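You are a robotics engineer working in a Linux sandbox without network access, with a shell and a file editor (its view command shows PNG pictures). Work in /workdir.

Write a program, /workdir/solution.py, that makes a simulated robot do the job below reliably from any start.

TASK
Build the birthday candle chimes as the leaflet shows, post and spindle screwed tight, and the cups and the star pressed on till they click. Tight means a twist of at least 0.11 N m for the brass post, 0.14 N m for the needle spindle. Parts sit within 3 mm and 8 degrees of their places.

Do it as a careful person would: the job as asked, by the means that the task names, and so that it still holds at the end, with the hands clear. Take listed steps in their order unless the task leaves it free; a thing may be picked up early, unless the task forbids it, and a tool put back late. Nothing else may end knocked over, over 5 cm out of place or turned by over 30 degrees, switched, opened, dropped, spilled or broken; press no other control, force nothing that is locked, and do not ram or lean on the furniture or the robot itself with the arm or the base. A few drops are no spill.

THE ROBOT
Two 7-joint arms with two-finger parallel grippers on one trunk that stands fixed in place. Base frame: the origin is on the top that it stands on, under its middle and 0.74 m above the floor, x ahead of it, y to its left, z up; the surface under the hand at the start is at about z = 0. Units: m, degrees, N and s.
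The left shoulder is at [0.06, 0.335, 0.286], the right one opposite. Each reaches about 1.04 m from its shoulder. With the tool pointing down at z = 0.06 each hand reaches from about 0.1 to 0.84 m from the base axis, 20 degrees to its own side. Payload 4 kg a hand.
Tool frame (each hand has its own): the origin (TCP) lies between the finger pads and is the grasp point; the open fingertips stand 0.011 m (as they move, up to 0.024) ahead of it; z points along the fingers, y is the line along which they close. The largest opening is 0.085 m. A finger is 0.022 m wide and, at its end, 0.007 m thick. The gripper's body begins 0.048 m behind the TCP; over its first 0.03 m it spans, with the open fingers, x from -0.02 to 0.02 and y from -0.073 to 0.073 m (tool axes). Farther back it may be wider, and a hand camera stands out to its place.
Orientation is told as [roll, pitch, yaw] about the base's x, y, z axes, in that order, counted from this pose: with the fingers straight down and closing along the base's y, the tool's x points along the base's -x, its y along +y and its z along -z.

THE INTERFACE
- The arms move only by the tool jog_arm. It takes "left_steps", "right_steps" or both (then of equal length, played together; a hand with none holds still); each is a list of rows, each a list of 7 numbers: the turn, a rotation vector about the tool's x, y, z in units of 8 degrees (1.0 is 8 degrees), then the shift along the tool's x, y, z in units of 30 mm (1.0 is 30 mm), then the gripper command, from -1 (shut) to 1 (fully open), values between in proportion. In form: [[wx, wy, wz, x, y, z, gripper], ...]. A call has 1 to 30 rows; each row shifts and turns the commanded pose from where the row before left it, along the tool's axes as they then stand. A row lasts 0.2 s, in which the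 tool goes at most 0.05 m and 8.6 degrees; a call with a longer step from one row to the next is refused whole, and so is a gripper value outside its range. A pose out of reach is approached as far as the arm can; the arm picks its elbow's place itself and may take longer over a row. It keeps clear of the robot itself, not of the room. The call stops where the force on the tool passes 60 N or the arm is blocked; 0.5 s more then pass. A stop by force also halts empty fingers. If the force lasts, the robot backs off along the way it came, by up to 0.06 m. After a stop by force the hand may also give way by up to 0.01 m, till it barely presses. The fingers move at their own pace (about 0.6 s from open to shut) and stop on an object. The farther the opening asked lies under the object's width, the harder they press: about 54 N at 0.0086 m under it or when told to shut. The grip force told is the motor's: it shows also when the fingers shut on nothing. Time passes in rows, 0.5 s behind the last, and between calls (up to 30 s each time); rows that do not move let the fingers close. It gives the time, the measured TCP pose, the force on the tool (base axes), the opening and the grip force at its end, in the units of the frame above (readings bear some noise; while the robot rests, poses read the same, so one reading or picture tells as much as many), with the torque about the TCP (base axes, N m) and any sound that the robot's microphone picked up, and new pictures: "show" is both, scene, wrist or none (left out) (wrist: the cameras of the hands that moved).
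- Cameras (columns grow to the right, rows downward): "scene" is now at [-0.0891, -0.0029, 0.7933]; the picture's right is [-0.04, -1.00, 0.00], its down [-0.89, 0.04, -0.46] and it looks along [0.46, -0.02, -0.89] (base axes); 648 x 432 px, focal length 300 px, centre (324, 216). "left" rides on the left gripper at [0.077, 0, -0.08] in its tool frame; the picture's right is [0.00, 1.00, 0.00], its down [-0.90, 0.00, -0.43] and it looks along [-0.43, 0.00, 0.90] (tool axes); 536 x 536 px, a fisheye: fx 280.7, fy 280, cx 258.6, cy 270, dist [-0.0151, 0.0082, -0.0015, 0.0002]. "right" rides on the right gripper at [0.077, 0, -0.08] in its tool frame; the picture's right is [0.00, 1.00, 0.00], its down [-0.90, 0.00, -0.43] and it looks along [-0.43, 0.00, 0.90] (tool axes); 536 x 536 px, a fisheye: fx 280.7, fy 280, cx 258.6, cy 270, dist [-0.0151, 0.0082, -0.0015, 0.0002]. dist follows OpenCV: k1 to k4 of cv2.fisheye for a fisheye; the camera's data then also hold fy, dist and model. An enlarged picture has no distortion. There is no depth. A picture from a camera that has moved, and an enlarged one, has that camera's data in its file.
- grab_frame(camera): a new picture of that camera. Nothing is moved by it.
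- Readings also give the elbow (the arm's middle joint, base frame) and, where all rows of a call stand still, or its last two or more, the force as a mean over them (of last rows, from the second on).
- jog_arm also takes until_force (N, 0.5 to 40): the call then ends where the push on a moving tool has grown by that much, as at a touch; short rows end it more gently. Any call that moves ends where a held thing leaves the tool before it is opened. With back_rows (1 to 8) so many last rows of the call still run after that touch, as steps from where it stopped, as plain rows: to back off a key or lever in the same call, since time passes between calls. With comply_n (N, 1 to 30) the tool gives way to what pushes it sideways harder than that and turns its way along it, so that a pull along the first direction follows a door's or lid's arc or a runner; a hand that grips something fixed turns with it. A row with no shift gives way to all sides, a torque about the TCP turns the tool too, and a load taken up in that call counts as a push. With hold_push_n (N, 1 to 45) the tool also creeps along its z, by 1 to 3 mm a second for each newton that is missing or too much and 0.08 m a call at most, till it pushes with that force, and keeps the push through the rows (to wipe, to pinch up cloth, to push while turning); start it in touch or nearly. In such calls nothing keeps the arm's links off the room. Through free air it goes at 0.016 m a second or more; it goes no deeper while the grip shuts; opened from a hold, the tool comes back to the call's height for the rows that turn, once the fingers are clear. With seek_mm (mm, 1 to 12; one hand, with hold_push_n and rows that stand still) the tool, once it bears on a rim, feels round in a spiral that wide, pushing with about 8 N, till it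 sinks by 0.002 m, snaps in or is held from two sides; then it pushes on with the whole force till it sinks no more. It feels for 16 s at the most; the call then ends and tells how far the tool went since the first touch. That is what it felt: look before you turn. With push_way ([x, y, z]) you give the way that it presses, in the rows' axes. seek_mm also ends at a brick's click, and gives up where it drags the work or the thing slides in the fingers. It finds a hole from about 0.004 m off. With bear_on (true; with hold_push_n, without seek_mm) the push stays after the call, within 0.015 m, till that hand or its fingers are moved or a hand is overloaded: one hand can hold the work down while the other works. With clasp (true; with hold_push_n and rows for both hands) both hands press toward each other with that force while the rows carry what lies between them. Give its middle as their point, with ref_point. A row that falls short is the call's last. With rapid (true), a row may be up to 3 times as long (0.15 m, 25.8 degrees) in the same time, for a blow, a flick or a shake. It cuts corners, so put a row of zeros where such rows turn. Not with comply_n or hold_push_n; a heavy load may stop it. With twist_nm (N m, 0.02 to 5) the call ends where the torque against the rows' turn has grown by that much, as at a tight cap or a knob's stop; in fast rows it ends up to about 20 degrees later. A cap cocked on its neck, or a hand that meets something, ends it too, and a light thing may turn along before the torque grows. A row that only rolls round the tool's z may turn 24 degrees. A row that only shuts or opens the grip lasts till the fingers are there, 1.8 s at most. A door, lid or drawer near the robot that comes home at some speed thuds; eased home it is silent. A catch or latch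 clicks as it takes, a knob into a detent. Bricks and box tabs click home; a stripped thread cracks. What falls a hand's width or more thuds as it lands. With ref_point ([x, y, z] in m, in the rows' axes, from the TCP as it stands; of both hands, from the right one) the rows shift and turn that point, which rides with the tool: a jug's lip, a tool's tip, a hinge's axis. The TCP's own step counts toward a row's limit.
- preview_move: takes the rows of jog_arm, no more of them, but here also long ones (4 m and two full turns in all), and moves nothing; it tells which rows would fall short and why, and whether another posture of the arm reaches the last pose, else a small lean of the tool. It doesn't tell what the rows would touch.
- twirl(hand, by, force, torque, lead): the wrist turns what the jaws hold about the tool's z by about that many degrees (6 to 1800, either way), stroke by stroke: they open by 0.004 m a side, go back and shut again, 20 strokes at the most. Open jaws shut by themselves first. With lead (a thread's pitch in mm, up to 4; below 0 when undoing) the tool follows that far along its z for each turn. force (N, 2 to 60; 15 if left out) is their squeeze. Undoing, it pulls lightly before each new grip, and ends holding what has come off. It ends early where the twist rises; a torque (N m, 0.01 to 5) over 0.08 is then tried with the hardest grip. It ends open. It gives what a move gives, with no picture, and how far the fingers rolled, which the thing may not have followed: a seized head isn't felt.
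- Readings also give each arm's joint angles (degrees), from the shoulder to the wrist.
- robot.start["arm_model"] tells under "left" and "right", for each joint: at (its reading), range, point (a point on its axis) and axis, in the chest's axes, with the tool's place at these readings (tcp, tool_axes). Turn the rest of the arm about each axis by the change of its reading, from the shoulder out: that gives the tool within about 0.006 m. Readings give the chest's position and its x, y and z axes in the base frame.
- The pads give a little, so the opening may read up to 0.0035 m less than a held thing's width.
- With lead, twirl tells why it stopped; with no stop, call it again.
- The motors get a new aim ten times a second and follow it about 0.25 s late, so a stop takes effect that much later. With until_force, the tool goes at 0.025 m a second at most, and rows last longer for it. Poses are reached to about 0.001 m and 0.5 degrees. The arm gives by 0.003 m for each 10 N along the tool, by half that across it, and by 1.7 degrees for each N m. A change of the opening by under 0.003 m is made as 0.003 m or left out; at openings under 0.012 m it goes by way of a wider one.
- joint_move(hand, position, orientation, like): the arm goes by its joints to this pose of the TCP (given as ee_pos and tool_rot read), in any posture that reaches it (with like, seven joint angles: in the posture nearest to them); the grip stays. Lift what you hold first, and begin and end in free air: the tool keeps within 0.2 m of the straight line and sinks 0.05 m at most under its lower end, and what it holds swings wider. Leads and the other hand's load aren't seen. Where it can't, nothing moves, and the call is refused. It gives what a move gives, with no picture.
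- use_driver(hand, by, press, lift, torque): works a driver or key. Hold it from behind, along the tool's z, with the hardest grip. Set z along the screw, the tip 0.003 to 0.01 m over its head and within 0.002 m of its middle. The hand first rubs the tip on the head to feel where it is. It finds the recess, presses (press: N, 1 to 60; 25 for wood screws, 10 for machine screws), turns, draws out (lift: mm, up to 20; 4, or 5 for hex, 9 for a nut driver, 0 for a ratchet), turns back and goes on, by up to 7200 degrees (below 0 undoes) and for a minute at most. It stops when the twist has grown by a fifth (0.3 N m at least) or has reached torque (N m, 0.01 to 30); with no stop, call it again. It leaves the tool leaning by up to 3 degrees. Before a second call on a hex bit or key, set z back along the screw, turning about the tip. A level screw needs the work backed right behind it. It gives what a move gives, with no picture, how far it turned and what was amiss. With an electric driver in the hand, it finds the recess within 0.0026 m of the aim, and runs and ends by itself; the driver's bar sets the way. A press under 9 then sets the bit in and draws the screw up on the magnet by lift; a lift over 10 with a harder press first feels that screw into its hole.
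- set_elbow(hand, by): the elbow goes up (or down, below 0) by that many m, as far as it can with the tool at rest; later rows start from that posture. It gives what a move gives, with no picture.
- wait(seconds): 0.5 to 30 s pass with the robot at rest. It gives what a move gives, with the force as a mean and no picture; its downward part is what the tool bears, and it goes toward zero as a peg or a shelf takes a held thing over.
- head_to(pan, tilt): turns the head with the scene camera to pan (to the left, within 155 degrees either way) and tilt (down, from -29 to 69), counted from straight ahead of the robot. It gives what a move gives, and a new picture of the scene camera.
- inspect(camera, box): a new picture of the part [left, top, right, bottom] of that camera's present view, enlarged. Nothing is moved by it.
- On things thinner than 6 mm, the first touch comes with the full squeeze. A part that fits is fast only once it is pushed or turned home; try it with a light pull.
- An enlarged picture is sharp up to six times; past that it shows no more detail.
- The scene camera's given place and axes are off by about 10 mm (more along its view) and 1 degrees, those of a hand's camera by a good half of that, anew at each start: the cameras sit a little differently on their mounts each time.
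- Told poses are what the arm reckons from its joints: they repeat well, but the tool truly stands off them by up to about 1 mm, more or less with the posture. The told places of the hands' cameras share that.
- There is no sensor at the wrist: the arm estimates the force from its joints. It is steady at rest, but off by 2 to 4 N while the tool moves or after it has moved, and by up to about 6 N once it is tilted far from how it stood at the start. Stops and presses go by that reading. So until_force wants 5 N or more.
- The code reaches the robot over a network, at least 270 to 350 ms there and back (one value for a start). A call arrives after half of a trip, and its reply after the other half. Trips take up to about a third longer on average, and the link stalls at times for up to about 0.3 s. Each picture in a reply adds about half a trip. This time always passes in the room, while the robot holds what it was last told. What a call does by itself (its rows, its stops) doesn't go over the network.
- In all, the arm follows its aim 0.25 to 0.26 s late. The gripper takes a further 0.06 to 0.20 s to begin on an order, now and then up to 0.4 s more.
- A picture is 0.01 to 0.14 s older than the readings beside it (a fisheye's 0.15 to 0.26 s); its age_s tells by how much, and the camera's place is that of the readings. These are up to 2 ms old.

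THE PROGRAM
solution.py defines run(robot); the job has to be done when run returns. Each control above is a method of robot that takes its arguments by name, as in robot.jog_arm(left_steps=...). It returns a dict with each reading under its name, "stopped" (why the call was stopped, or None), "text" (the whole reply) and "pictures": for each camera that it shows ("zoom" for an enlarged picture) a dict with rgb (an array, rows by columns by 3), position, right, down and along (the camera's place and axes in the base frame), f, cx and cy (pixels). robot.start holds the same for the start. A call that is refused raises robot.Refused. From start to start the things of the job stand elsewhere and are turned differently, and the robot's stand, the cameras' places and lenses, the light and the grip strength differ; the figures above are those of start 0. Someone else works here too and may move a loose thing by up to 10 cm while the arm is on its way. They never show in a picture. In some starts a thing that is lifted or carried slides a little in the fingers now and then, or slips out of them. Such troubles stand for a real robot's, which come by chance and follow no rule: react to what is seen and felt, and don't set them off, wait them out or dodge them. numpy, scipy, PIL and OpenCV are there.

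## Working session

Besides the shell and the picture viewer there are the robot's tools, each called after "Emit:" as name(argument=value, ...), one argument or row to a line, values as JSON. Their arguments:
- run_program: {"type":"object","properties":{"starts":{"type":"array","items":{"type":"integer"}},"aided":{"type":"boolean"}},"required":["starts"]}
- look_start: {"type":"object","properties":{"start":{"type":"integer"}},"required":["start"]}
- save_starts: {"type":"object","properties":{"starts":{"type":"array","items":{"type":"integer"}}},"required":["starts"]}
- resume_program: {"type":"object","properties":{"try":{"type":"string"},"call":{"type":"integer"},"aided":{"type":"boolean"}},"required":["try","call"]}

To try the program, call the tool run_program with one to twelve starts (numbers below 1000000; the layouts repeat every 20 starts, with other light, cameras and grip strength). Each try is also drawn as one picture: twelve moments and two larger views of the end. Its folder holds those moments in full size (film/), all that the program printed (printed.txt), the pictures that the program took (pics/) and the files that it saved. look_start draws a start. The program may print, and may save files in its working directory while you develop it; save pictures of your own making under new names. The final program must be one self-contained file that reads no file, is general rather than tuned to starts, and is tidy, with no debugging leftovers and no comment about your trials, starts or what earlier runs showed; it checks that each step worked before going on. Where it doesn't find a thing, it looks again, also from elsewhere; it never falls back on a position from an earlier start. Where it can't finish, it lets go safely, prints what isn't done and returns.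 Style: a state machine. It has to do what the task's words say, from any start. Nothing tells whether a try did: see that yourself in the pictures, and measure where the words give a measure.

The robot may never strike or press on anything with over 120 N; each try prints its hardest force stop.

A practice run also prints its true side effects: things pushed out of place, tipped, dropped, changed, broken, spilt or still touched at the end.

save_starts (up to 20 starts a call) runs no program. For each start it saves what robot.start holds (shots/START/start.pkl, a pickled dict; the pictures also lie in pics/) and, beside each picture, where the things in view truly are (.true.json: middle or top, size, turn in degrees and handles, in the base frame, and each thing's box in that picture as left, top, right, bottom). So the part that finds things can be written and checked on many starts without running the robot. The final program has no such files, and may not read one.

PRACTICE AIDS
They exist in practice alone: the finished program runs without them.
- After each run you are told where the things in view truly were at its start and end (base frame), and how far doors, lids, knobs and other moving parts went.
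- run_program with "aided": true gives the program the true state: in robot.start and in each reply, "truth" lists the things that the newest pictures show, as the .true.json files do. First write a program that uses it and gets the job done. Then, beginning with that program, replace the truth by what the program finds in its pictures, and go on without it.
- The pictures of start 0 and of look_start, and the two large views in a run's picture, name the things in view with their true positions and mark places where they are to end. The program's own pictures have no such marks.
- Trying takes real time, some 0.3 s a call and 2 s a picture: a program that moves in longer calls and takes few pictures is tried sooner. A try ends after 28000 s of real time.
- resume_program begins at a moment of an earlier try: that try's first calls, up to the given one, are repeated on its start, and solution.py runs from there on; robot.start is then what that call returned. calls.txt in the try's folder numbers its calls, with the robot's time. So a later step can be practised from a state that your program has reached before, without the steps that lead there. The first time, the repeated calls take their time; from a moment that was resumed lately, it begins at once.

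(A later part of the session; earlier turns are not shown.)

```bash
cd /workdir; cat dev/src/i_job.py
```

```text
# The job

State = Enum("State", "CALIBRATE SURVEY CHOOSE FIND PLAN APPROACH PICK CARRY INSERT SET_DOWN CHECK "
                      "PRESS SCREW TIGHTEN INSPECT RECOVER FINISH DONE")

SEEN = 0.36  # the least score of a fit that shows a part to be there
SEARCH_ORDER = BRACKET, WHEEL, POST, CANDLE, BELL, CUP, SPINDLE, STAR
STANCES = (-95, 15, 0.27), (-30, -8, 0.27), (30, 0, 0.19), (95, 15, 0.27)  # yaw, lean and distance of a camera
RELAY = 5  # what it costs to lay a part elsewhere first
STROKE = 280  # degrees that the wrist rolls at a time; both threads go about 1 mm a turn
TRIES = 12  # rounds without progress after which the job is given up


class Job:
    """The state machine. Each state is a method that does its work and names the next state."""

    def __init__(self, robot):
        self.robot = robot
        self.arms = Arm(robot, "left"), Arm(robot, "right")
        self.things, self.cards = [], np.zeros((0, 3))
        self.base = self.part = self.seat = self.chosen = self.lay = None
        self.views = []
        self.surveys = self.tries = self.progress = 0

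    def run(self):
        state = State.CALIBRATE
        while state is not State.DONE:
            try:
                state = getattr(self, state.name.lower())()
            except (Trouble, self.robot.Refused) as trouble:
                print(f"{state.name.lower()}: {trouble}")
                self.tries += 1
                state = State.RECOVER if self.tries < TRIES else State.FINISH

    # What is known

    def of_kind(self, kind):
        return [thing for thing in self.things if thing.kind is kind]

    def others(self, part):
        return [thing for thing in self.things if thing is not part and thing is not self.arm.load]

    def around(self, part=None):
        return Surroundings(self.others(part), self.cards)

    def assembly(self):
        return [self.base, *(thing for thing in self.things if thing.seat)]

    def shift_assembly(self, old, new):
        """Moves the base and all that is on it, as one of these things was seen to have moved."""
        for thing in self.assembly():
            thing.pose = new @ inv(old) @ thing.pose

    def correct(self, thing, pose):
        """Takes in where a thing of the assembly was seen: the base may have slid, and the thing may have turned."""
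        self.shift_assembly(HERE, frame((apply(pose, thing.kind.shape.middle) - thing.middle) * [1, 1, 0]))
        if thing.kind.period:
            thing.pose = frame(thing.pose[:3, 3], rot("z", heading(pose[:, 0])))

    def refit(self, thing, views, shift, tilt):
        """Fits a thing of the assembly. The wheel and the star are free to turn."""
        prior = known_to(shift, [tilt, tilt, 6 if thing.kind.period else 0.1], lever=thing.middle - thing.pose[:3, 3])
        others = [other for other in self.things if other is not thing]
        return max((fit(thing.kind.shape, thing.pose @ turned("z", yaw), prior, views, others)
                    for yaw in ((0, -15, 15) if thing.kind in (WHEEL, STAR) else (0,))), key=lambda found: found.score)

    def sits(self, part, views):
        found = self.refit(part, views, 1.5, 3)
        off = apply(found.pose, part.kind.shape.middle) - part.middle
        return found.score > SEEN and norm(off) < 3 * MM and angle(found.pose[:3, 2], Z) < 8

    def unseat(self, part, views):
        part.pose, part.seat = self.refit(part, views, 6, 15).pose, None
        raise Trouble(f"the {part.kind.name} does not sit in its place")

    def in_place(self, step):
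        return [part for part in self.of_kind(step.kind) if part.seat and (part.fast or not step.hold)]

    # Getting about

    def use(self, arm):
        """Changes to that arm, after parking the other."""
        if arm is not self.arm:
            self.go(self.arm.home)
            self.arm = arm

    def go(self, *goals):
        return self.arm.travel(goals, self.around().coarse)

    def sight(self, y):
        """Looks over a stretch of the table from high above."""
        self.go(frame([0.283, y, 0.33]) @ turned("z", 180) @ DOWN)
        views = [self.arm.look([x, y + aside, 0], 0.28) for x in (0.2, 0.45) for aside in (-0.125, 0.125)]
        return Sight(views, np.array([0.33, y]), 0.27)

    def watch(self, thing, distance, slant, earlier=()):
        """Takes the camera to where it sees the thing well, and from another side than in the earlier views."""
        arm, others, spot = self.arm, self.others(thing), thing.middle
        tools = np.array([arm.vantage(spot, distance + more, slant, yaw) for more in (0, 0.06, 0.12) for yaw in TURNS])
        eyes, marks = (tools @ arm.camera)[:, :3, 3], thing.points[::len(thing.points) // 20]
        costs = (arm.strain(tools) + crowding((arm.hand.gaps(tools, self.around().coarse) - 0.015) / 0.02)
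                 + 10 * (norm(eyes - spot, axis=1) - distance)
                 + [4 * hidden(marks, eye, [(other.kind.shape, other.pose) for other in others]).mean() for eye in eyes])
        for view in earlier:
            costs += crowding(0.01 + angle(eyes - spot, view.eye - spot) / 60)
        self.go(*easiest(arm, tools, costs))

    def close_up(self, thing):
        return self.arm.look(thing.middle, max(0.07, 2.5 * thing.kind.shape.radius))

    def find_base(self):
        """Looks for the base over the middle of the table, then to either side."""
        for y in 0, 0.2, -0.2:
            for base, views in discover(BASE, 1, BASE.rests, [self.sight(y)], []):
                pose = frame(base.pose[:3, 3] * [1, 1, 0], rot("z", heading(base.pose[:, 0])))
                if self.base:
                    pose = pose @ turned("z", round((heading(self.base.pose[:, 0]) - heading(pose[:, 0])) / 90) * 90)
                    self.shift_assembly(self.base.pose, pose)
                else:
                    self.base = Thing(BASE, pose)
                    self.things.append(self.base)
                if self.follow_base(views, 12):
                    return
        raise Trouble("the base is not to be seen")

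    def follow_base(self, views, shift):
        """Finds where the base stands now, up to so many mm from where it stood. Tells whether it is there."""
        found = fit(BASE.shape, self.base.pose, known_to([shift, shift, 0.01], [0.01, 0.01, 3]), views,
                    self.assembly()[1:] + [self.arm.load] * bool(self.arm.load), shift * MM)
        if found.score > SEEN:
            self.shift_assembly(self.base.pose, found.pose)
        return found.score > SEEN

    def take_hold(self, grip, options):
        """Puts the open hand round the seated part. The options give poses in the part's frame and their costs for an arm."""
        part = self.part
        offers = [(arm, *options(arm)) for arm in self.arms]
        arm, tools, costs = min(offers, key=lambda offer: offer[2].min() + (offer[0] is not self.arm))
        self.use(arm)
        goals = easiest(arm, part.pose @ tools, costs)
        arm.open_to(grip.width + ROOM + 6 * (grip.width < 10))
        grasp = inv(part.pose) @ goals[self.go(*(goal @ at(0, 0, -NEAR) for goal in goals))]
        found = self.refit(part, [self.close_up(part)], [2, 2, 0.7], 1)
        if found.score < SEEN - 0.1:
            self.find_base()
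            raise Trouble(f"the {part.kind.name} is not where it was")
        self.correct(part, found.pose)
        self.reach_in(part.pose @ grasp)
        return grasp

    def from_above(self, arm):
        hold = self.part.seat.step.hold
        tools = np.array([from_the_top(hold, turn) for turn in hold.turns])
        return tools, self.around(self.part).costs(arm, hold, self.part.pose @ tools)

    def reach_in(self, tool):
        """Goes the last stretch to a part, gently."""
        arm = self.arm
        if arm.feel(tool @ at(0, 0, -0.7 * NEAR), tool, pace=2.5, force=8):
            if apart(arm.pose, tool)[0] > 3.5:
                raise Trouble("the fingers met something on their way")
            arm.move(raised(arm.pose, 0.7 * MM))

    def release(self):
        self.arm.let_go(self.arm.width + ROOM)
        self.arm.back_off()

    # States that look

    def calibrate(self):
        """Learns from pictures of the base how each hand's camera sits."""
        self.use(self.arms[1])
        self.find_base()
        for arm in reversed(self.arms):
            if not arm.calibrated:
                self.use(arm)
                spot, views = self.base.middle, []
                for yaw, lean, distance in STANCES:
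                    yaw += heading(arm.shoulder - spot)
                    self.go(*(arm.vantage(spot, distance + 0.02 + more, 15, yaw, lean) for more in (0, 0.05, 0.1)))
                    views.append(arm.look(spot, 0.21))
                error, pose, scores = calibration(views, self.base.pose)
                if min(scores) < SEEN:
                    raise Trouble("the pictures of the base do not agree")
                arm.camera, arm.calibrated, self.base.pose = arm.camera @ error, True, pose
        return State.SURVEY

    def survey(self):
        """Looks over the whole table for the parts that are not known, each time from other places."""
        shift = (0, 0.1, -0.1)[self.surveys % 3]
        sights = []
        for y in (0.16, 0.48, -0.48, -0.16)[::self.arm.sign]:
            self.use(self.arms[y < 0])
            sights.append(self.sight(y + shift))
        self.cards = np.vstack([sight.card_points() for sight in sights])
        for kind in SEARCH_ORDER:
            missing = kind.count - len(self.of_kind(kind))
            rests = tuple({*kind.usual, *kind.rests}) if self.surveys else kind.usual
            for part, views in discover(kind, missing, rests, sights, self.things) if missing else []:
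                part.pose = locate(kind, part.pose, views, self.things).pose
                self.things.append(part)
            if not self.surveys:
                self.things += holders(kind, self.of_kind(kind), sights, self.things)
        self.surveys += 1
        return State.CHOOSE

    def find(self):
        """Looks down on the part and its neighbours, for they may have been moved."""
        part, kind = self.part, self.part.kind
        self.watch(part, 0.26, 0)
        wide = self.arm.look(part.middle, 0.32)
        for other in self.others(part):
            if other.kind.grip and not other.seat and norm((other.middle - part.middle)[:2]) < 0.13:
                found = locate(other.kind, other.pose, [wide], [t for t in self.others(other) if t is not part])
                other.pose = found.pose if found.score > SEEN else other.pose
        sights, others, fits = [Sight([wide], part.middle, 0.17)], self.others(part), []
        for rests in kind.usual, kind.rests:
            guesses = [part, *(thing for thing, _ in discover(kind, 1, rests, sights, others))]
            fits += [(locate(kind, guess.pose, [view], others), view) for guess in guesses for view in [self.close_up(guess)]]
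            found, view = max(fits, key=lambda option: option[0].score)
            if found.score > SEEN + 0.1:
                break
        if found.score < SEEN:
            self.things.remove(part)
            raise Trouble(f"no {kind.name} lies where one was expected")
        part.pose, self.views = found.pose, [view]
        return State.PLAN

    def check(self):
        """Looks whether the part sits where it was put, from up to three sides."""
        part = self.part
        views = [self.close_up(part)]
        while not self.sits(part, views):
            if len(views) == 3:
                self.unseat(part, views)
            self.watch(part, 0.2, 30, views)
            self.follow_base([self.arm.look(self.base.middle, 0.22)], 8)
            views.append(self.close_up(part))
        return State.CHOOSE

    def inspect(self):
        """Looks the finished chimes over from three sides."""
        views = []
        for _ in range(3):
            self.watch(self.of_kind(SPINDLE)[0], 0.26, 45, views)
            views.append(self.arm.look(self.base.middle + 0.1 * Z, 0.3))
        self.follow_base(views, 4)
        for part in self.assembly()[1:]:
            if not part.fast and not self.sits(part, views):
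                self.part = part
                self.unseat(part, views)
        return State.FINISH

    # States that decide

    def choose(self):
        """Takes up the first of the leaflet's steps that is not done."""
        progress = sum(bool(thing.seat) + thing.fast for thing in self.things)
        self.tries = 0 if progress > self.progress else self.tries + 1
        self.progress = max(progress, self.progress)
        if self.tries >= TRIES:
            return State.FINISH
        for step in STEPS:
            for part in self.of_kind(step.kind):
                if part.seat and step.hold and not part.fast:
                    self.part = part
                    return State.SCREW if step.twist else State.PRESS
            seats = [Seat(step, carrier, n) for carrier in self.of_kind(step.carrier) for n in range(len(step.places))]
            seats = [seat for seat in seats if seat not in [thing.seat for thing in self.things]]
            loose = [part for part in self.of_kind(step.kind) if not part.seat]
            if seats and not loose:
                return State.SURVEY
            if seats:
                spans = {(arm, part): max(norm((t.middle - arm.shoulder)[:2]) for t in (part, self.base)) + part.setbacks
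                         for arm in self.arms for part in loose}
                arm, self.part = min(spans, key=lambda pair: spans[pair] + 0.08 * (pair[0] is not self.arm))
                self.seat = max(seats, key=lambda seat: norm(seat.pose[:3, 3] - arm.shoulder))
                self.use(arm)
                return State.FIND
        return State.INSPECT

    def plan(self):
        """Chooses the arm and the grasp. A part that no grasp takes well to its seat is laid elsewhere first."""
        part, around = self.part, self.around(self.part)
        options = [(plan.cost + (arm is not self.arm), plan) for arm in self.arms for plan in plans(arm, part, self.seat, around)]
        if min([cost for cost, _ in options], default=np.inf) > RELAY:
            options += [(plan.cost + RELAY + part.setbacks + (arm is not self.arm), plan) for arm in self.arms for plan in pinches(arm, part, around)]
        options = [plan for _, plan in sorted(options, key=lambda option: option[0])]
        skipped = part.setbacks // 2 % max(len(options), 1)
        for plan in options[skipped:] + options[:skipped]:
            self.use(plan.arm)
            goals = [part.pose @ plan.grasp] + [plan.place] * (plan.place is not None)
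            if all(plan.arm.reaches(*plan.arm.way(goal, around.coarse)) for goal in goals):
                self.chosen = plan
                return State.APPROACH
        self.arm.unwind(self.around().coarse)
        raise Trouble(f"there is no way to grasp the {part.kind.name}")

    # States that move a part

    def approach(self):
        """Stops short of the part and looks again, from close by."""
        part, plan, arm, others = self.part, self.chosen, self.arm, self.others(self.part)
        arm.open_to(plan.grip.width + ROOM)
        self.go(part.pose @ plan.grasp @ at(0, 0, -NEAR))
        self.views.append(self.close_up(part))
        rough = locate(part.kind, part.pose, self.views, others).pose
        found = fit(part.kind.shape, rough, known_to([1, 1, 0.3], 1, lever=part.middle - rough[:3, 3]), self.views[-1:], others, 2 * MM)
        if found.score < SEEN:
            raise Trouble(f"the {part.kind.name} is no longer there")
        part.pose = found.pose
        if np.isfinite(self.around(part).costs(arm, plan.grip, (part.pose @ plan.grasp)[None])[0]):
            return State.PICK
        if len(self.views) > 3:
            raise Trouble(f"the {part.kind.name} is hard to get at")
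        return State.PLAN

    def pick(self):
        part, plan, arm = self.part, self.chosen, self.arm
        self.reach_in(part.pose @ plan.grasp)
        arm.close_on(plan.grip)
        self.lay = part.pose[:3, :3]
        arm.take(part, plan.grasp)
        for either in self.arms:
            either.snapped = False
        arm.move(raised(arm.pose, 0.03), pace=6)
        return State.SET_DOWN if plan.place is None else State.CARRY

    def carry(self):
        """Brings the part over its seat, and makes sure on the way that the base still stands where it did."""
        part, seat, arm = self.part, self.seat, self.arm
        for last in False, True:
            tools = np.array([seat.pose @ turned("z", turn) @ inv(arm.held) for turn in TURNS[spins(part.kind)]])
            goals = easiest(arm, tools, self.around().costs(arm, self.chosen.grip, raised(tools, (seat.step.loose + 2) * MM)))
            top = max(thing.points[:, 2].max() for thing in self.assembly())
            height = max(top + 0.015 - seat.pose[2, 3], (seat.step.entry + 25) * MM, 0.06 * (seat.carrier is self.base))
            self.go(*(raised(goal, height) for goal in goals))
            if last or self.follow_base([arm.look(self.base.middle, 0.22)], 8):
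                return State.INSERT
            self.find_base()

    def aim(self):
        """Sees how the part sits in the fingers and where its carrier stands. Gives the part's pose in its seat."""
        part, seat, arm, carrier = self.part, self.seat, self.arm, self.seat.carrier
        view, lever = self.close_up(part), apply(arm.pose, 0.018 * Z) - part.pose[:3, 3]
        still, slid = (fit(part.kind.shape, part.pose, known_to(shift, turn, arm.pose, lever), [view], reach=reach * MM)
                       for shift, turn, reach in [([1, 0.3, 0.7], [0.7, 3, 0.7], 3), ([5, 0.4, 5], [1, 15, 1], 8)])
        found = slid if slid.score > still.score + 0.08 else still
        if found.score > SEEN - 0.1:
            part.pose, arm.held = found.pose, inv(arm.pose) @ found.pose
        found = self.refit(carrier, [self.close_up(carrier)], [2, 2, 0.5], 2 if carrier.kind in (BRACKET, WHEEL) else 0.2)
        pose = seat.pose
        if found.score > SEEN - 0.1:
            self.correct(carrier, found.pose)
            pose = found.pose @ seat.step.places[seat.number]
        spin = heading((inv(pose) @ tipped(part.pose, part.pose[:3, 2], Z))[:, 0])
        return pose @ turned("z", spin - wrap(spin, 90) * bool(part.kind.period))

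    def insert(self):
        """Lowers the part into its seat by touch. Where it catches on the rim, it feels round for the way in."""
        part, seat, step, arm = self.part, self.seat, self.seat.step, self.arm
        caught = (step.loose + max(2.5, 0.35 * (step.entry - step.loose))) * MM
        for _ in range(3):
            arm.move(raised(arm.pose, (seat.pose - part.pose)[2, 3] + (step.entry + 15) * MM), pace=15)
            pose = self.aim()
            tool = pose @ inv(arm.held)
            arm.settle(raised(tool, (step.entry + 3) * MM))
            arm.feel(raised(tool, (step.loose - 4) * MM))
            if (part.pose - pose)[2, 3] > caught or step.entry - step.loose < 4:
                arm.push(8, seek_mm=3)
            if (part.pose - pose)[2, 3] < caught:
                yaw = heading((pose if part.kind.period else seat.pose)[:, 0])
                self.release()
                part.seat, part.pose = seat, frame(seat.pose[:3, 3] + step.loose * MM * Z, rot("z", yaw))
                return State.CHECK
        raise Trouble(f"the {part.kind.name} does not go in")

    def set_down(self):
        arm = self.arm
        self.part = arm.load
        self.part.setbacks += 1
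        goals = lay_downs(arm, self.part, self.lay, self.around())
        goal = goals[self.go(*(raised(goal, 0.02) for goal in goals))]
        arm.feel(raised(goal, -3 * MM))
        self.release()
        return State.CHOOSE

    # States that fasten a part

    def press(self):
        """Presses the part down harder and harder till it clicks, and sets it straight."""
        part, hold = self.part, self.part.seat.step.hold
        self.take_hold(hold, self.from_above)
        arm = self.arm
        arm.close_on(hold)
        for force in 12, 22, 32, 45:
            if not any(either.snapped for either in self.arms):
                arm.push(force)
        part.fast = any(either.snapped for either in self.arms)
        if not part.fast and part.kind is CUP:
            arm.move(arm.pose)
            part.fast = arm.feel(raised(arm.pose, 4 * MM), pace=0.7, force=5)
            arm.push(45)
        if part.kind is STAR:
            turn = wrap(heading(self.of_kind(BRACKET)[0].pose[:, 0]) - heading(part.pose[:, 0]), 180)
            turn = min(turn, turn - math.copysign(180, turn), key=lambda way: abs(way) + 999 * (abs(arm.roll - way) > 160))
            arm.move(raised(arm.pose, 0.5 * MM))
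            arm.jog(arm.rolls(-turn))
            for thing in part, part.seat.carrier:
                thing.pose = thing.pose @ turned("z", turn)
        self.release()
        if not part.fast:
            raise Trouble(f"the {part.kind.name} did not click")
        part.pose[2, 3] = part.seat.pose[2, 3]
        return State.CHOOSE

    def screw(self):
        """Runs the part down its thread in long strokes, with a grip that slips when it is down."""
        part, step = self.part, self.part.seat.step
        self.take_hold(step.hold, self.from_above)
        arm, axis, wide = self.arm, self.arm.pose[:3, 3], self.arm.opening
        axis = np.r_[part.pose[:2, 3], axis[2]]
        strokes = math.ceil(1.25 * step.loose * 360 / STROKE)
        for stroke in range(strokes):
            arm.jog(arm.rolls(-STROKE / 2 - arm.roll))
            upright = tipped(arm.pose, arm.pose[:3, 2], -Z)
            arm.move(frame(axis - step.loose * MM * stroke / strokes * Z, upright[:3, :3]))
            arm.close_on(step.hold)
            arm.jog([arm.row(shift=(0, 0, 1))] + arm.rolls(STROKE))
            arm.open_to(wide)
        part.pose[2, 3] = part.seat.pose[2, 3]
        arm.move(arm.pose @ at(0, 0, -60), pace=15)
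        return State.TIGHTEN

    def tighten(self):
        """Turns the part by its collar in small steps, till the twist is well over what is asked."""
        part, step = self.part, self.part.seat.step
        grip, (tools, costs) = step.kind.grip._replace(squeeze=9), grasps(step.kind, (0, 25, 30, 35))

        def strokes(arm):
            spots = self.around(part).costs(arm, grip, part.pose @ tools, costs)
            return tools, np.mean([np.roll(spots, turns, 0) for turns in range(4)], 0)

        grasp = self.take_hold(grip, strokes)
        arm = self.arm
        for _ in range(4):
            twists = []
            for turn in range(0, 46, 3):
                arm.move(part.pose @ turned("z", -turn) @ grasp)
                twists.append(arm.twist_about(part.middle))
                if turn == 9:
                    arm.close_on(grip)
                part.fast = turn > 12 and min(twists[-2:]) - np.mean(twists[1:4]) > step.twist + 0.09
                if part.fast:
                    self.release()
                    return State.CHOOSE
            arm.open_to(grip.width + ROOM)
            arm.move(*(part.pose @ turned("z", -turn) @ grasp for turn in range(40, -1, -8)))
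        raise Trouble(f"the {part.kind.name} still turns")

    # States that end

    def recover(self):
        """Gets the hand clear and free, then lets the job go on from what is known."""
        arm, part = self.arm, self.part
        arm.note(self.robot.wait(seconds=1))
        if arm.load:
            arm.move(raised(arm.pose, 0.03), pace=8)
            return State.SET_DOWN
        if arm.squeeze > 4:
            arm.open_to(arm.width + ROOM)
        if arm.pose[2, 3] < 0.3:
            arm.jog(arm.rows([arm.pose @ at(0, 0, -NEAR)], 12, 8))
        if part and not part.seat:
            part.setbacks += 1
            height = (part.points[:, 2] - ground(self.things, part.points)).min()
            part.pose = raised(part.pose, -height * (height > 0.02))
        return State.CHOOSE if all(arm.calibrated for arm in self.arms) else State.CALIBRATE

    def finish(self):
        """Lets go, takes the hand away and tells what is not done."""
        arm = self.arm
        with contextlib.suppress(Trouble, self.robot.Refused):
            if arm.load:
                arm.feel(raised(arm.pose, -arm.pose[2, 3]), pace=3)
        with contextlib.suppress(Trouble, self.robot.Refused):
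            if arm.squeeze > 4:
                self.release()
            self.go(arm.home)
        for step in STEPS:
            missing = step.kind.count - len(self.in_place(step))
            if missing:
                print(f"Not done: {step.kind.name}, {missing} of {step.kind.count}.")
        return State.DONE


def run(robot):
    Job(robot).run()
```

```bash
cd /workdir; cat dev/build.py dev/harness.py dev/view.py dev/calls.py dev/ed.py; cat dev/mock.py
```

```text
"""build.py [dev TROUBLES UNTIL [RUN STATE_INDEX]]"""
import sys,glob,pickle,zlib,base64; sys.path.insert(0,'/workdir/dev')
src=''.join(open(f).read() for f in sorted(glob.glob('/workdir/dev/src/*.py')))
a=sys.argv[1:]
if a:
    resume=None
    if len(a)>3:
        from logs import load
        S=[r[2] for r in load(glob.glob(f'/workdir/runs/{a[3]}*')[0],False) if r[0]=='#state']
        k=max(i for i,s in enumerate(S) if s['calls'][1]<=int(a[4])); snap=S[k]['snap']; snap['cards']=[s['snap']['cards'] for s in S[:k+1] if s['snap']['cards'] is not None][-1]
        nxt=a[5] if len(a)>5 else S[k]['result'].split('.')[1] if S[k]['result'].startswith('State') else 'RECOVER'
        resume=base64.b64encode(zlib.compress(pickle.dumps((snap,nxt)))).decode(); print('resume after',S[k]['name'],S[k]['calls'],'->',nxt)
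    src+=open('/workdir/dev/harness.py').read()+f'_TROUBLES, _UNTIL, _RESUME = {a[1]}, {a[2]}, {resume!r}\n'
open('/workdir/solution.py','w').write(src); compile(src,'solution.py','exec'); print(len(src.splitlines()),'lines')


# ---- development harness ----
import pickle as _pickle, time as _time, base64 as _b64, zlib as _zlib, traceback as _tb
_KINDS = {k.name: k for k in (BASE, BRACKET, WHEEL, POST, CANDLE, BELL, CUP, SPINDLE, STAR, BOARD, RACK)}
class _Stop(BaseException): pass
class Recorder:
    def __init__(self, robot):
        self._robot, self.start, self.Refused = robot, robot.start, robot.Refused
        self._file = open('log.pkl', 'wb'); self.time, self.calls = robot.start.get('time', 0), 0; self._note('start', {}, robot.start)
    def _note(self, name, args, reply):
        slim = dict(reply)
        if slim.get('pictures'):
            slim['pictures'] = {k: {a: b for a, b in p.items() if a != 'rgb'} for k, p in slim['pictures'].items()}
        _pickle.dump((name, args, slim, _time.time(), _time.process_time()), self._file); self._file.flush()
    def __getattr__(self, name):
        def call(**args):
            self.calls += 1
            try:
                reply = getattr(self._robot, name)(**args)
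            except self.Refused as refusal:
                self._note(name, args, {'refused': str(refusal)}); raise
            self.time = reply.get('time', self.time)
            self._note(name, args, reply)
            return reply
        return call
def _snap(job):
    ix = lambda t: job.things.index(t) if t in job.things else None
    seat = lambda s: s and (STEPS.index(s.step), ix(s.carrier), s.number)
    return dict(things=[(t.kind.name, t.pose.copy(), seat(t.seat), t.fast, t.setbacks) for t in job.things], part=ix(job.part), seat=seat(job.seat),
                arm=job.arms.index(job.arm), cards=np.float32(job.cards) if len(job.cards) != getattr(job, '_n', -1) else None, surveys=job.surveys,
                chosen=job.chosen and (job.chosen.cost, tuple(job.chosen.grip), job.chosen.grasp, job.chosen.place), lay=job.lay,
                arms=[dict(camera=a.camera, opening=a.opening, held=a.held, load=ix(a.load), calibrated=a.calibrated, pose=a.pose) for a in job.arms])
def _restore(job, s):
    job.things = [Thing(_KINDS[k], p, None, f, n) for k, p, _, f, n in s['things']]
    seat = lambda q: q and Seat(STEPS[q[0]], job.things[q[1]], q[2])
    for t, q in zip(job.things, s['things']): t.seat = seat(q[2])
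    get = lambda i: None if i is None else job.things[i]
    job.base, job.part, job.seat, job.arm, job.cards, job.surveys, job.lay = job.things[0], get(s['part']), seat(s['seat']), job.arms[s['arm']], s['cards'], s['surveys'], s['lay']
    if s['chosen']: job.chosen = Plan(s['chosen'][0], job.arm, Grip(*s['chosen'][1]), *s['chosen'][2:])
    for a, q in zip(job.arms, s['arms']): a.camera, a.opening, a.held, a.load, a.calibrated = q['camera'], q['opening'], q['held'], get(q['load']), q['calibrated']
def run(robot):
    resume = _RESUME and _pickle.loads(_zlib.decompress(_b64.b64decode(_RESUME)))
    if resume:
        robot.start = dict(robot.wait(seconds=0.5)); robot.start['pictures'] = {h: robot.grab_frame(camera=h)['pictures'][h] for h in ('left', 'right')}
    rec = Recorder(robot); job = Job(rec); trace = open('trace.txt', 'w'); G = globals(); fit0, look0 = fit, Arm.look; scores = []; count = [0]
    names = {k.shape: n for n, k in _KINDS.items()}
    def fit1(shape, expected, prior, views, others=(), reach=4 * MM):
        found = fit0(shape, expected, prior, views, others, reach)
        scores.append((names[shape], expected, found.pose, found.score, [getattr(v, 'number', None) for v in views]))
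        return found
    def look1(arm, spot, span):
        view = look0(arm, spot, span); view.number = rec.calls
        rec._note('#view', {}, dict(number=view.number, pose=view.pose, focal=view.focal, centre=view.centre, tool=arm.pose, width=arm.width)); return view
    G['fit'], Arm.look = fit1, look1
    for st in State:
        name = st.name.lower()
        if hasattr(job, name):
            def f(name=name, g=getattr(job, name)):
                t0, c0, p0, result = rec.time, rec.calls, _time.process_time(), None; scores.clear()
                if name != 'finish' and (count[0] >= _TROUBLES or rec.time > _UNTIL): raise _Stop
                try:
                    result = g(); return result
                except (Trouble, rec.Refused) as e:
                    count[0] += 1; result = f'TROUBLE {e}'; raise
                finally:
                    rec._note('#state', {}, dict(name=name, result=str(result), snap=_snap(job), fits=list(scores), calls=(c0, rec.calls))); job._n = len(job.cards)
                    shown = ' '.join(f'{s[0][:3]}{s[3]:.2f}' for s in scores[-7:])
                    cost = f'cost {job.chosen.cost:.1f}{"*" * (job.chosen.place is None)}' if name == 'plan' and job.chosen else ''
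                    print(f'{t0:5.0f} #{c0:<4d}{job.arm.side[0]} {name:9s}{job.part.kind.name if job.part else "":8s} cpu{_time.process_time() - p0:4.1f} {cost}{shown} -> {str(result).replace("State.", "")}', file=trace, flush=True)
            setattr(job, name, f)
    if resume:
        _restore(job, resume[0]); first, real = resume[1], job.calibrate
        def begin():
            job.calibrate = real; return State[first]
        job.calibrate = begin
    try: job.run()
    except _Stop: print('dev stop')
    except Exception: print(_tb.format_exc()[-700:])
    print(f'end {rec.time:.0f}s', ' '.join(f'{s.kind.name[:3]}{len(job.in_place(s))}' for s in STEPS))
"""view.py RUN out first last : overlays of the best fit of each kind on the pictures of those calls"""
exec(open('/workdir/dev/data.py').read())
from calls import find
KINDS={k.name:k for k in (BASE,BRACKET,WHEEL,POST,CANDLE,BELL,CUP,SPINDLE,STAR,BOARD,RACK)}
class Log:
    def __init__(s,run):
        s.dir=find(run); s.calls=[]; s.views={}; s.states=[]; cards=None
        for name,args,r,*_ in load(s.dir):
            if name=='#view': s.views[r['number']]=r
            elif name=='#state':
                cards=r['snap']['cards'] if r['snap']['cards'] is not None else cards; r['snap']['cards']=cards; s.states.append(r)
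            else: s.calls.append((name,args,r))
    def view(s,n):
        v=s.views[n]; V=View(rgb(s.calls[n][2]['pictures']['zoom'])['rgb'],v['pose'],v['focal'],v['centre'],[(Hand(v['width'],v['width']),v['tool'])]); V.number=n; return V
    def state(s,n): return next(q for q in s.states if q['calls'][0]<n<=q['calls'][1])
    def before(s,n): return [q for q in s.states if q['calls'][1]<n][-1]
    def things(s,n):
        q=s.before(n)['snap']; T=[Thing(KINDS[k],p,None,f,b) for k,p,_,f,b in q['things']]
        for t,(_,_,seat,_,_) in zip(T,q['things']): t.seat=seat and Seat(STEPS[seat[0]],T[seat[1]],seat[2])
        return T
    def job(s,n):
        class R: start=None; Refused=Exception
        R.start=dict(s.calls[0][2]); R.start['pictures']={h:dict(p,rgb=np.zeros((536,536,3))) for h,p in R.start['pictures'].items()}
        job=Job(R); q=s.before(n)['snap']; job.things=T=s.things(n); get=lambda i:None if i is None else T[i]
        job.base,job.part,job.cards,job.arm,job.lay=T[0],get(q['part']),q['cards'],job.arms[q['arm']],q['lay']
        job.seat=q['seat'] and Seat(STEPS[q['seat'][0]],T[q['seat'][1]],q['seat'][2])
        last=[r for _,_,r in s.calls[:s.before(n)['calls'][1]+1] if 'left_ee_pos' in r][-1]
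        for a,d in zip(job.arms,q['arms']): a.note(last); a.camera,a.opening,a.held,a.load,a.calibrated=d['camera'],d['opening'],d['held'],get(d['load']),d['calibrated']
        return job
    def picture(s,n):
        v=s.view(n); im=v.rgb[...,::-1].copy(); best={}
        for k,e,p,sc,ns in s.state(n)['fits']:
            if n in ns and (k not in best or sc>=best[k][1] or s.state(n)['name']=='approach'): best[k]=(p,sc)
        for k,(p,sc) in best.items(): overlay(KINDS[k].shape,p,v,im,gap=7*norm(p[:3,3]-v.eye)/v.focal)
        cv2.putText(im,f"{n} {s.state(n)['name']} "+' '.join(f'{k}{sc:.2f}' for k,(p,sc) in best.items()),(4,18),0,0.6,(255,255,255),2); return im
if __name__=='__main__':
    L=Log(sys.argv[1]); ns=[int(x) for x in sys.argv[3:]]; ns=[n for n in L.views if ns[0]<=n<=ns[1]] if len(ns)==2 else ns
    mont([L.picture(n) for n in ns],sys.argv[2],min(len(ns),4 if len(ns)>6 else 3),400 if len(ns)>6 else 500)
"""calls.py RUN first last [t]"""
import sys,glob,re; sys.path.insert(0,'/workdir/dev')
from logs import load
import numpy as np
np.set_printoptions(suppress=True,linewidth=200)
def find(run): return glob.glob(f'/workdir/runs/{run}*')[0] if '_' not in run else glob.glob(f'/workdir/runs/*_start{run.split("_")[1]}')[-1] if run[0]=='_' else f'/workdir/runs/{run}'
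def calls(run):
    out=[]
    for r in load(find(run),False):
        if r[0][0]!='#': out.append(r)
    return out
if __name__=='__main__':
    C=calls(sys.argv[1]); a,b=map(int,sys.argv[2:4])
    for n in range(a,min(b+1,len(C))):
        name,args,r=C[n][:3]; h=args.get('hand') or args.get('camera') or ('left' if 'left_steps' in args else 'right')
        rows=np.array(args.get(h+'_steps',np.zeros((0,7)))); opts={k:(np.round(v,2).tolist()) for k,v in args.items() if not k.endswith('steps') and k not in('hand','camera','box','push_way')}
        s=f'{n} {name[:7]} {h[0]} '
        if len(rows): s+=f'{len(rows)}r d={np.round(rows[:,3:6].sum(0)*30,1).tolist()} w={np.round(rows[:,:3].sum(0)*8,1).tolist()} g{(rows[-1,6]+1)*42.5:.1f} '
        s+=str(opts or '').replace("'","")
        if h+'_ee_pos' in r: s+=f" t{r['time']:.0f} p={np.round(np.array(r[h+'_ee_pos'])*1e3,1).tolist()} r={r[h+'_tool_rot']} F={r[h+'_contact_force']} Tz={r[h+'_ft_torque'][2]} w{r[h+'_width']*1e3:.1f}/{r[h+'_finger_force']:.0f}"
        if r.get('stopped'): s+=' STOP '+r['stopped'][:70]
        if 'refused' in r: s+=' REFUSED '+r['refused'][:200]
        m=re.search('heard:.*',r.get('text','')); s+=' '+m.group(0)[:60] if m else ''
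        if name=='preview_move': s+=r.get('text','')[:40 if 'every row' in r.get('text','') else 260].replace('\n',' ')
        print(s.replace(', ',' '))
        if len(sys.argv)>4: print('    ',' | '.join(l for l in r.get('text','').split('\n') if not re.match(r'(left|right|chest|head|time)',l))[:500])
def sub(f,a,b):
    f='/workdir/dev/src/'+f if '/' not in f else f
    s=open(f).read(); assert s.count(a)==1,(f,a[:60],s.count(a)); open(f,'w').write(s.replace(a,b))
"""A light stand-in for the robot and the vision, to catch logic errors."""
exec(open('/workdir/dev/data.py').read())
import time,sys,traceback
R=pickle.load(open('/workdir/dev/found.pkl','rb')); K={k.name:k for k in (BASE,BRACKET,WHEEL,POST,CANDLE,BELL,CUP,SPINDLE,STAR,BOARD,RACK)}
class Mock:
    class Refused(Exception): pass
    def __init__(s,n):
        s.start=pickle.load(open(f'/workdir/shots/{n}/start.pkl','rb')); s.t=0; s.calls=0; s.pics=0; s.job=None; s.worst=(1,None)
        s.pose={h:frame(s.start[h+'_ee_pos'],rot('xyz',s.start[h+'_tool_rot']))@DOWN for h in('left','right')}
        s.open={'left':85,'right':85}; s.inner={'left':0,'right':0}; s.roll={h:s.start[h+'_joint angles'][6]*(1 if h=='left' else -1) for h in s.pose}; s.tq=0
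    def arm(s,h): return s.job.arms[h=='right']
    def reply(s,stopped=None,text=''):
        r={'stopped':stopped,'text':text}
        for h,p in s.pose.items():
            r[h+'_ee_pos']=p[:3,3].tolist(); r[h+'_tool_rot']=Rotation.from_matrix((p@DOWN)[:3,:3]).as_euler('xyz',degrees=True).tolist()
            r[h+'_width']=max(s.open[h],s.inner[h])*MM; r[h+'_finger_force']=30. if s.inner[h]>s.open[h] else 0.
            r[h+'_contact_force']=[0,0,0]; r[h+'_ft_torque']=[0,0,0.3*(s.inner[h]>s.open[h])]; r[h+'_joint angles']=[0]*6+[s.roll[h]*(1 if h=='left' else -1)]
        return r
    def walk(s,h,rows,fine=False):
        p=s.pose[h]; out=[]
        for r in rows:
            q=p@nudge(HERE,np.r_[np.array(r[3:6])*0.03,np.radians(r[:3])*8]); out+=stepped(p,q,40,8) if fine else [q]; p=q
        return out
    def rolled(s,h,P):
        j=np.unwrap(s.arm(h).wrist_angles(np.array([s.pose[h]]+P))[1],period=360); return s.roll[h]+j-j[0]
    def bad(s,h,P):
        a=s.arm(h); P2=np.array(P); reach=norm(a.wrist(P2),axis=-1); j=s.rolled(h,P)
        return (reach<0.235).any() or (reach>0.735).any() or (a.wrist_angles(P2)[0]>118).any() or (abs(j)>170).any()
    def preview_move(s,**k):
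        (key,rows),=k.items(); h=key[:-6]; s.t+=0.35
        if len(rows)>30: raise s.Refused('rows')
        return {'text':'short' if s.bad(h,s.walk(h,rows,True)) else 'every row is in reach'}
    def jog_arm(s,until_force=None,hold_push_n=None,push_way=None,seek_mm=None,**k):
        (key,rows),=k.items(); h=key[:-6]; s.t+=0.85+0.2*len(rows); s.calls+=1; a=s.arm(h)
        for r in rows:
            pure=not any(r[3:6]) and not any(r[:2])
            assert norm(r[3:6])*30<=50 and norm(r[:3])*8<=(24 if pure else 8.6) and -1<=r[6]<=1,r
        P=s.walk(h,rows); o=(rows[-1][6]+1)*42.5
        if s.bad(h,P): print('   !! out of reach in',s.state)
        if not until_force and s.job.things and len(rows)>3:
            pts=Surroundings([t for t in s.job.things if t is not a.load and t is not s.job.part],s.job.cards).coarse
            if len(pts):
                g=a.hand.gaps(np.array(P),pts).min()
                if g<0.002 and s.state not in('pick','insert'): 
                    gs=a.hand.gaps(np.array(P),pts); w=P[gs.argmin()]; k=np.argmin([a.hand.gaps(w[None],q[None])[0] for q in pts]); print('   !! gap %.0f mm in'%(g*1e3),s.state,s.job.part and s.job.part.kind.name,'row',gs.argmin(),len(P),'pt',pts[k],'local',apply(inv(w),pts[k]),'lean %.0f'%angle(w[:3,2],-Z))
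        s.roll[h]=s.rolled(h,P)[-1]; s.pose[h]=P[-1]
        if o<s.open[h]-0.01:
            s.t+=0.5; s.inner[h]=s.width if s.width else 0
        elif o>s.open[h]+0.01: s.inner[h]=0; s.t+=0.5
        s.open[h]=o; s.width=0
        return s.reply(text='heard: snap' if hold_push_n and hold_push_n>20 else '')
    def wait(s,seconds): s.t+=seconds; return s.reply()
    def joint_move(s,hand,position,orientation,like):
        s.pose[hand]=frame(position,rot('xyz',orientation))@DOWN; s.roll[hand]=s.arm(hand).wrist_angles(s.pose[hand])[1]; s.t+=5; print('   unwind in',s.state); return s.reply()
    def inspect(s,camera,box):
        assert min(box)>=0 and max(box)<=536,box
        s.t+=0.5; s.pics+=1; return {'pictures':{'zoom':dict(rgb=np.zeros((536,536,3),np.uint8),f=800,cx=268,cy=268)}}
def trial(n,verbose=False):
    T=[Thing(K[k],p.copy()) for k,p in R[n][0]]; G=globals()
    G['fit']=lambda shape,expected,prior,views,others=(),reach=0: Fit(expected,prior,0.7)
    G['locate']=lambda kind,guess,views,others: Fit(guess,None,0.7)
    G['discover']=lambda kind,count,rests,sights,known: [(Thing(kind,t.pose.copy()),sights[0].views) for t in T if t.kind is kind][:count] if len(sights)>1 or kind is BASE else []
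    G['holders']=lambda kind,*a: [t for t in T if t.kind is {BRACKET:BOARD,CANDLE:RACK}.get(kind)]
    G['calibration']=lambda views,base:(HERE,base,[0.7]); Sight.card_points=lambda s:R[n][1][::1][:len(R[n][1])] if s.views else 0
    m=Mock(n); m.width=0; job=m.job=Job(m); out=[]
    for a in job.arms:
        def close(grip,a=a): m.width=grip.width; Arm.close_on(a,grip)
        a.close_on=close
    for st in State:
        name=st.name.lower()
        if hasattr(job,name):
            def f(name=name,g=getattr(job,name)):
                m.state=name; t=time.process_time(); r=g(); m.t+=time.process_time()-t
                if name=='set_down': job.part.pose=grounded(job.part.kind,nearest_rest(job.part.kind,job.part.pose),job.part.middle+Z,functools.partial(ground,job.others(job.part)))[0]
                if name=='pick': out.append(f'{job.part.kind.name[:3]}:{job.arm.side[0]}{job.chosen.cost:.1f}'+('*' if job.chosen.place is None else ''))
                if verbose: print(f'{m.t:6.0f}',name,job.part and job.part.kind.name,job.arm.side,'%.1fs'%(time.process_time()-t))
                return r
            setattr(job,name,f)
    t=time.time()
    try: job.run()
    except Exception: traceback.print_exc()
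    print(n,' '.join(out),f'robot {m.t:.0f}s calls {m.calls} pics {m.pics} real {time.time()-t:.0f}s',flush=True)
if __name__=='__main__':
    a=[int(x) for x in sys.argv[1:]]
    for n in a: trial(n,len(a)==1)
```

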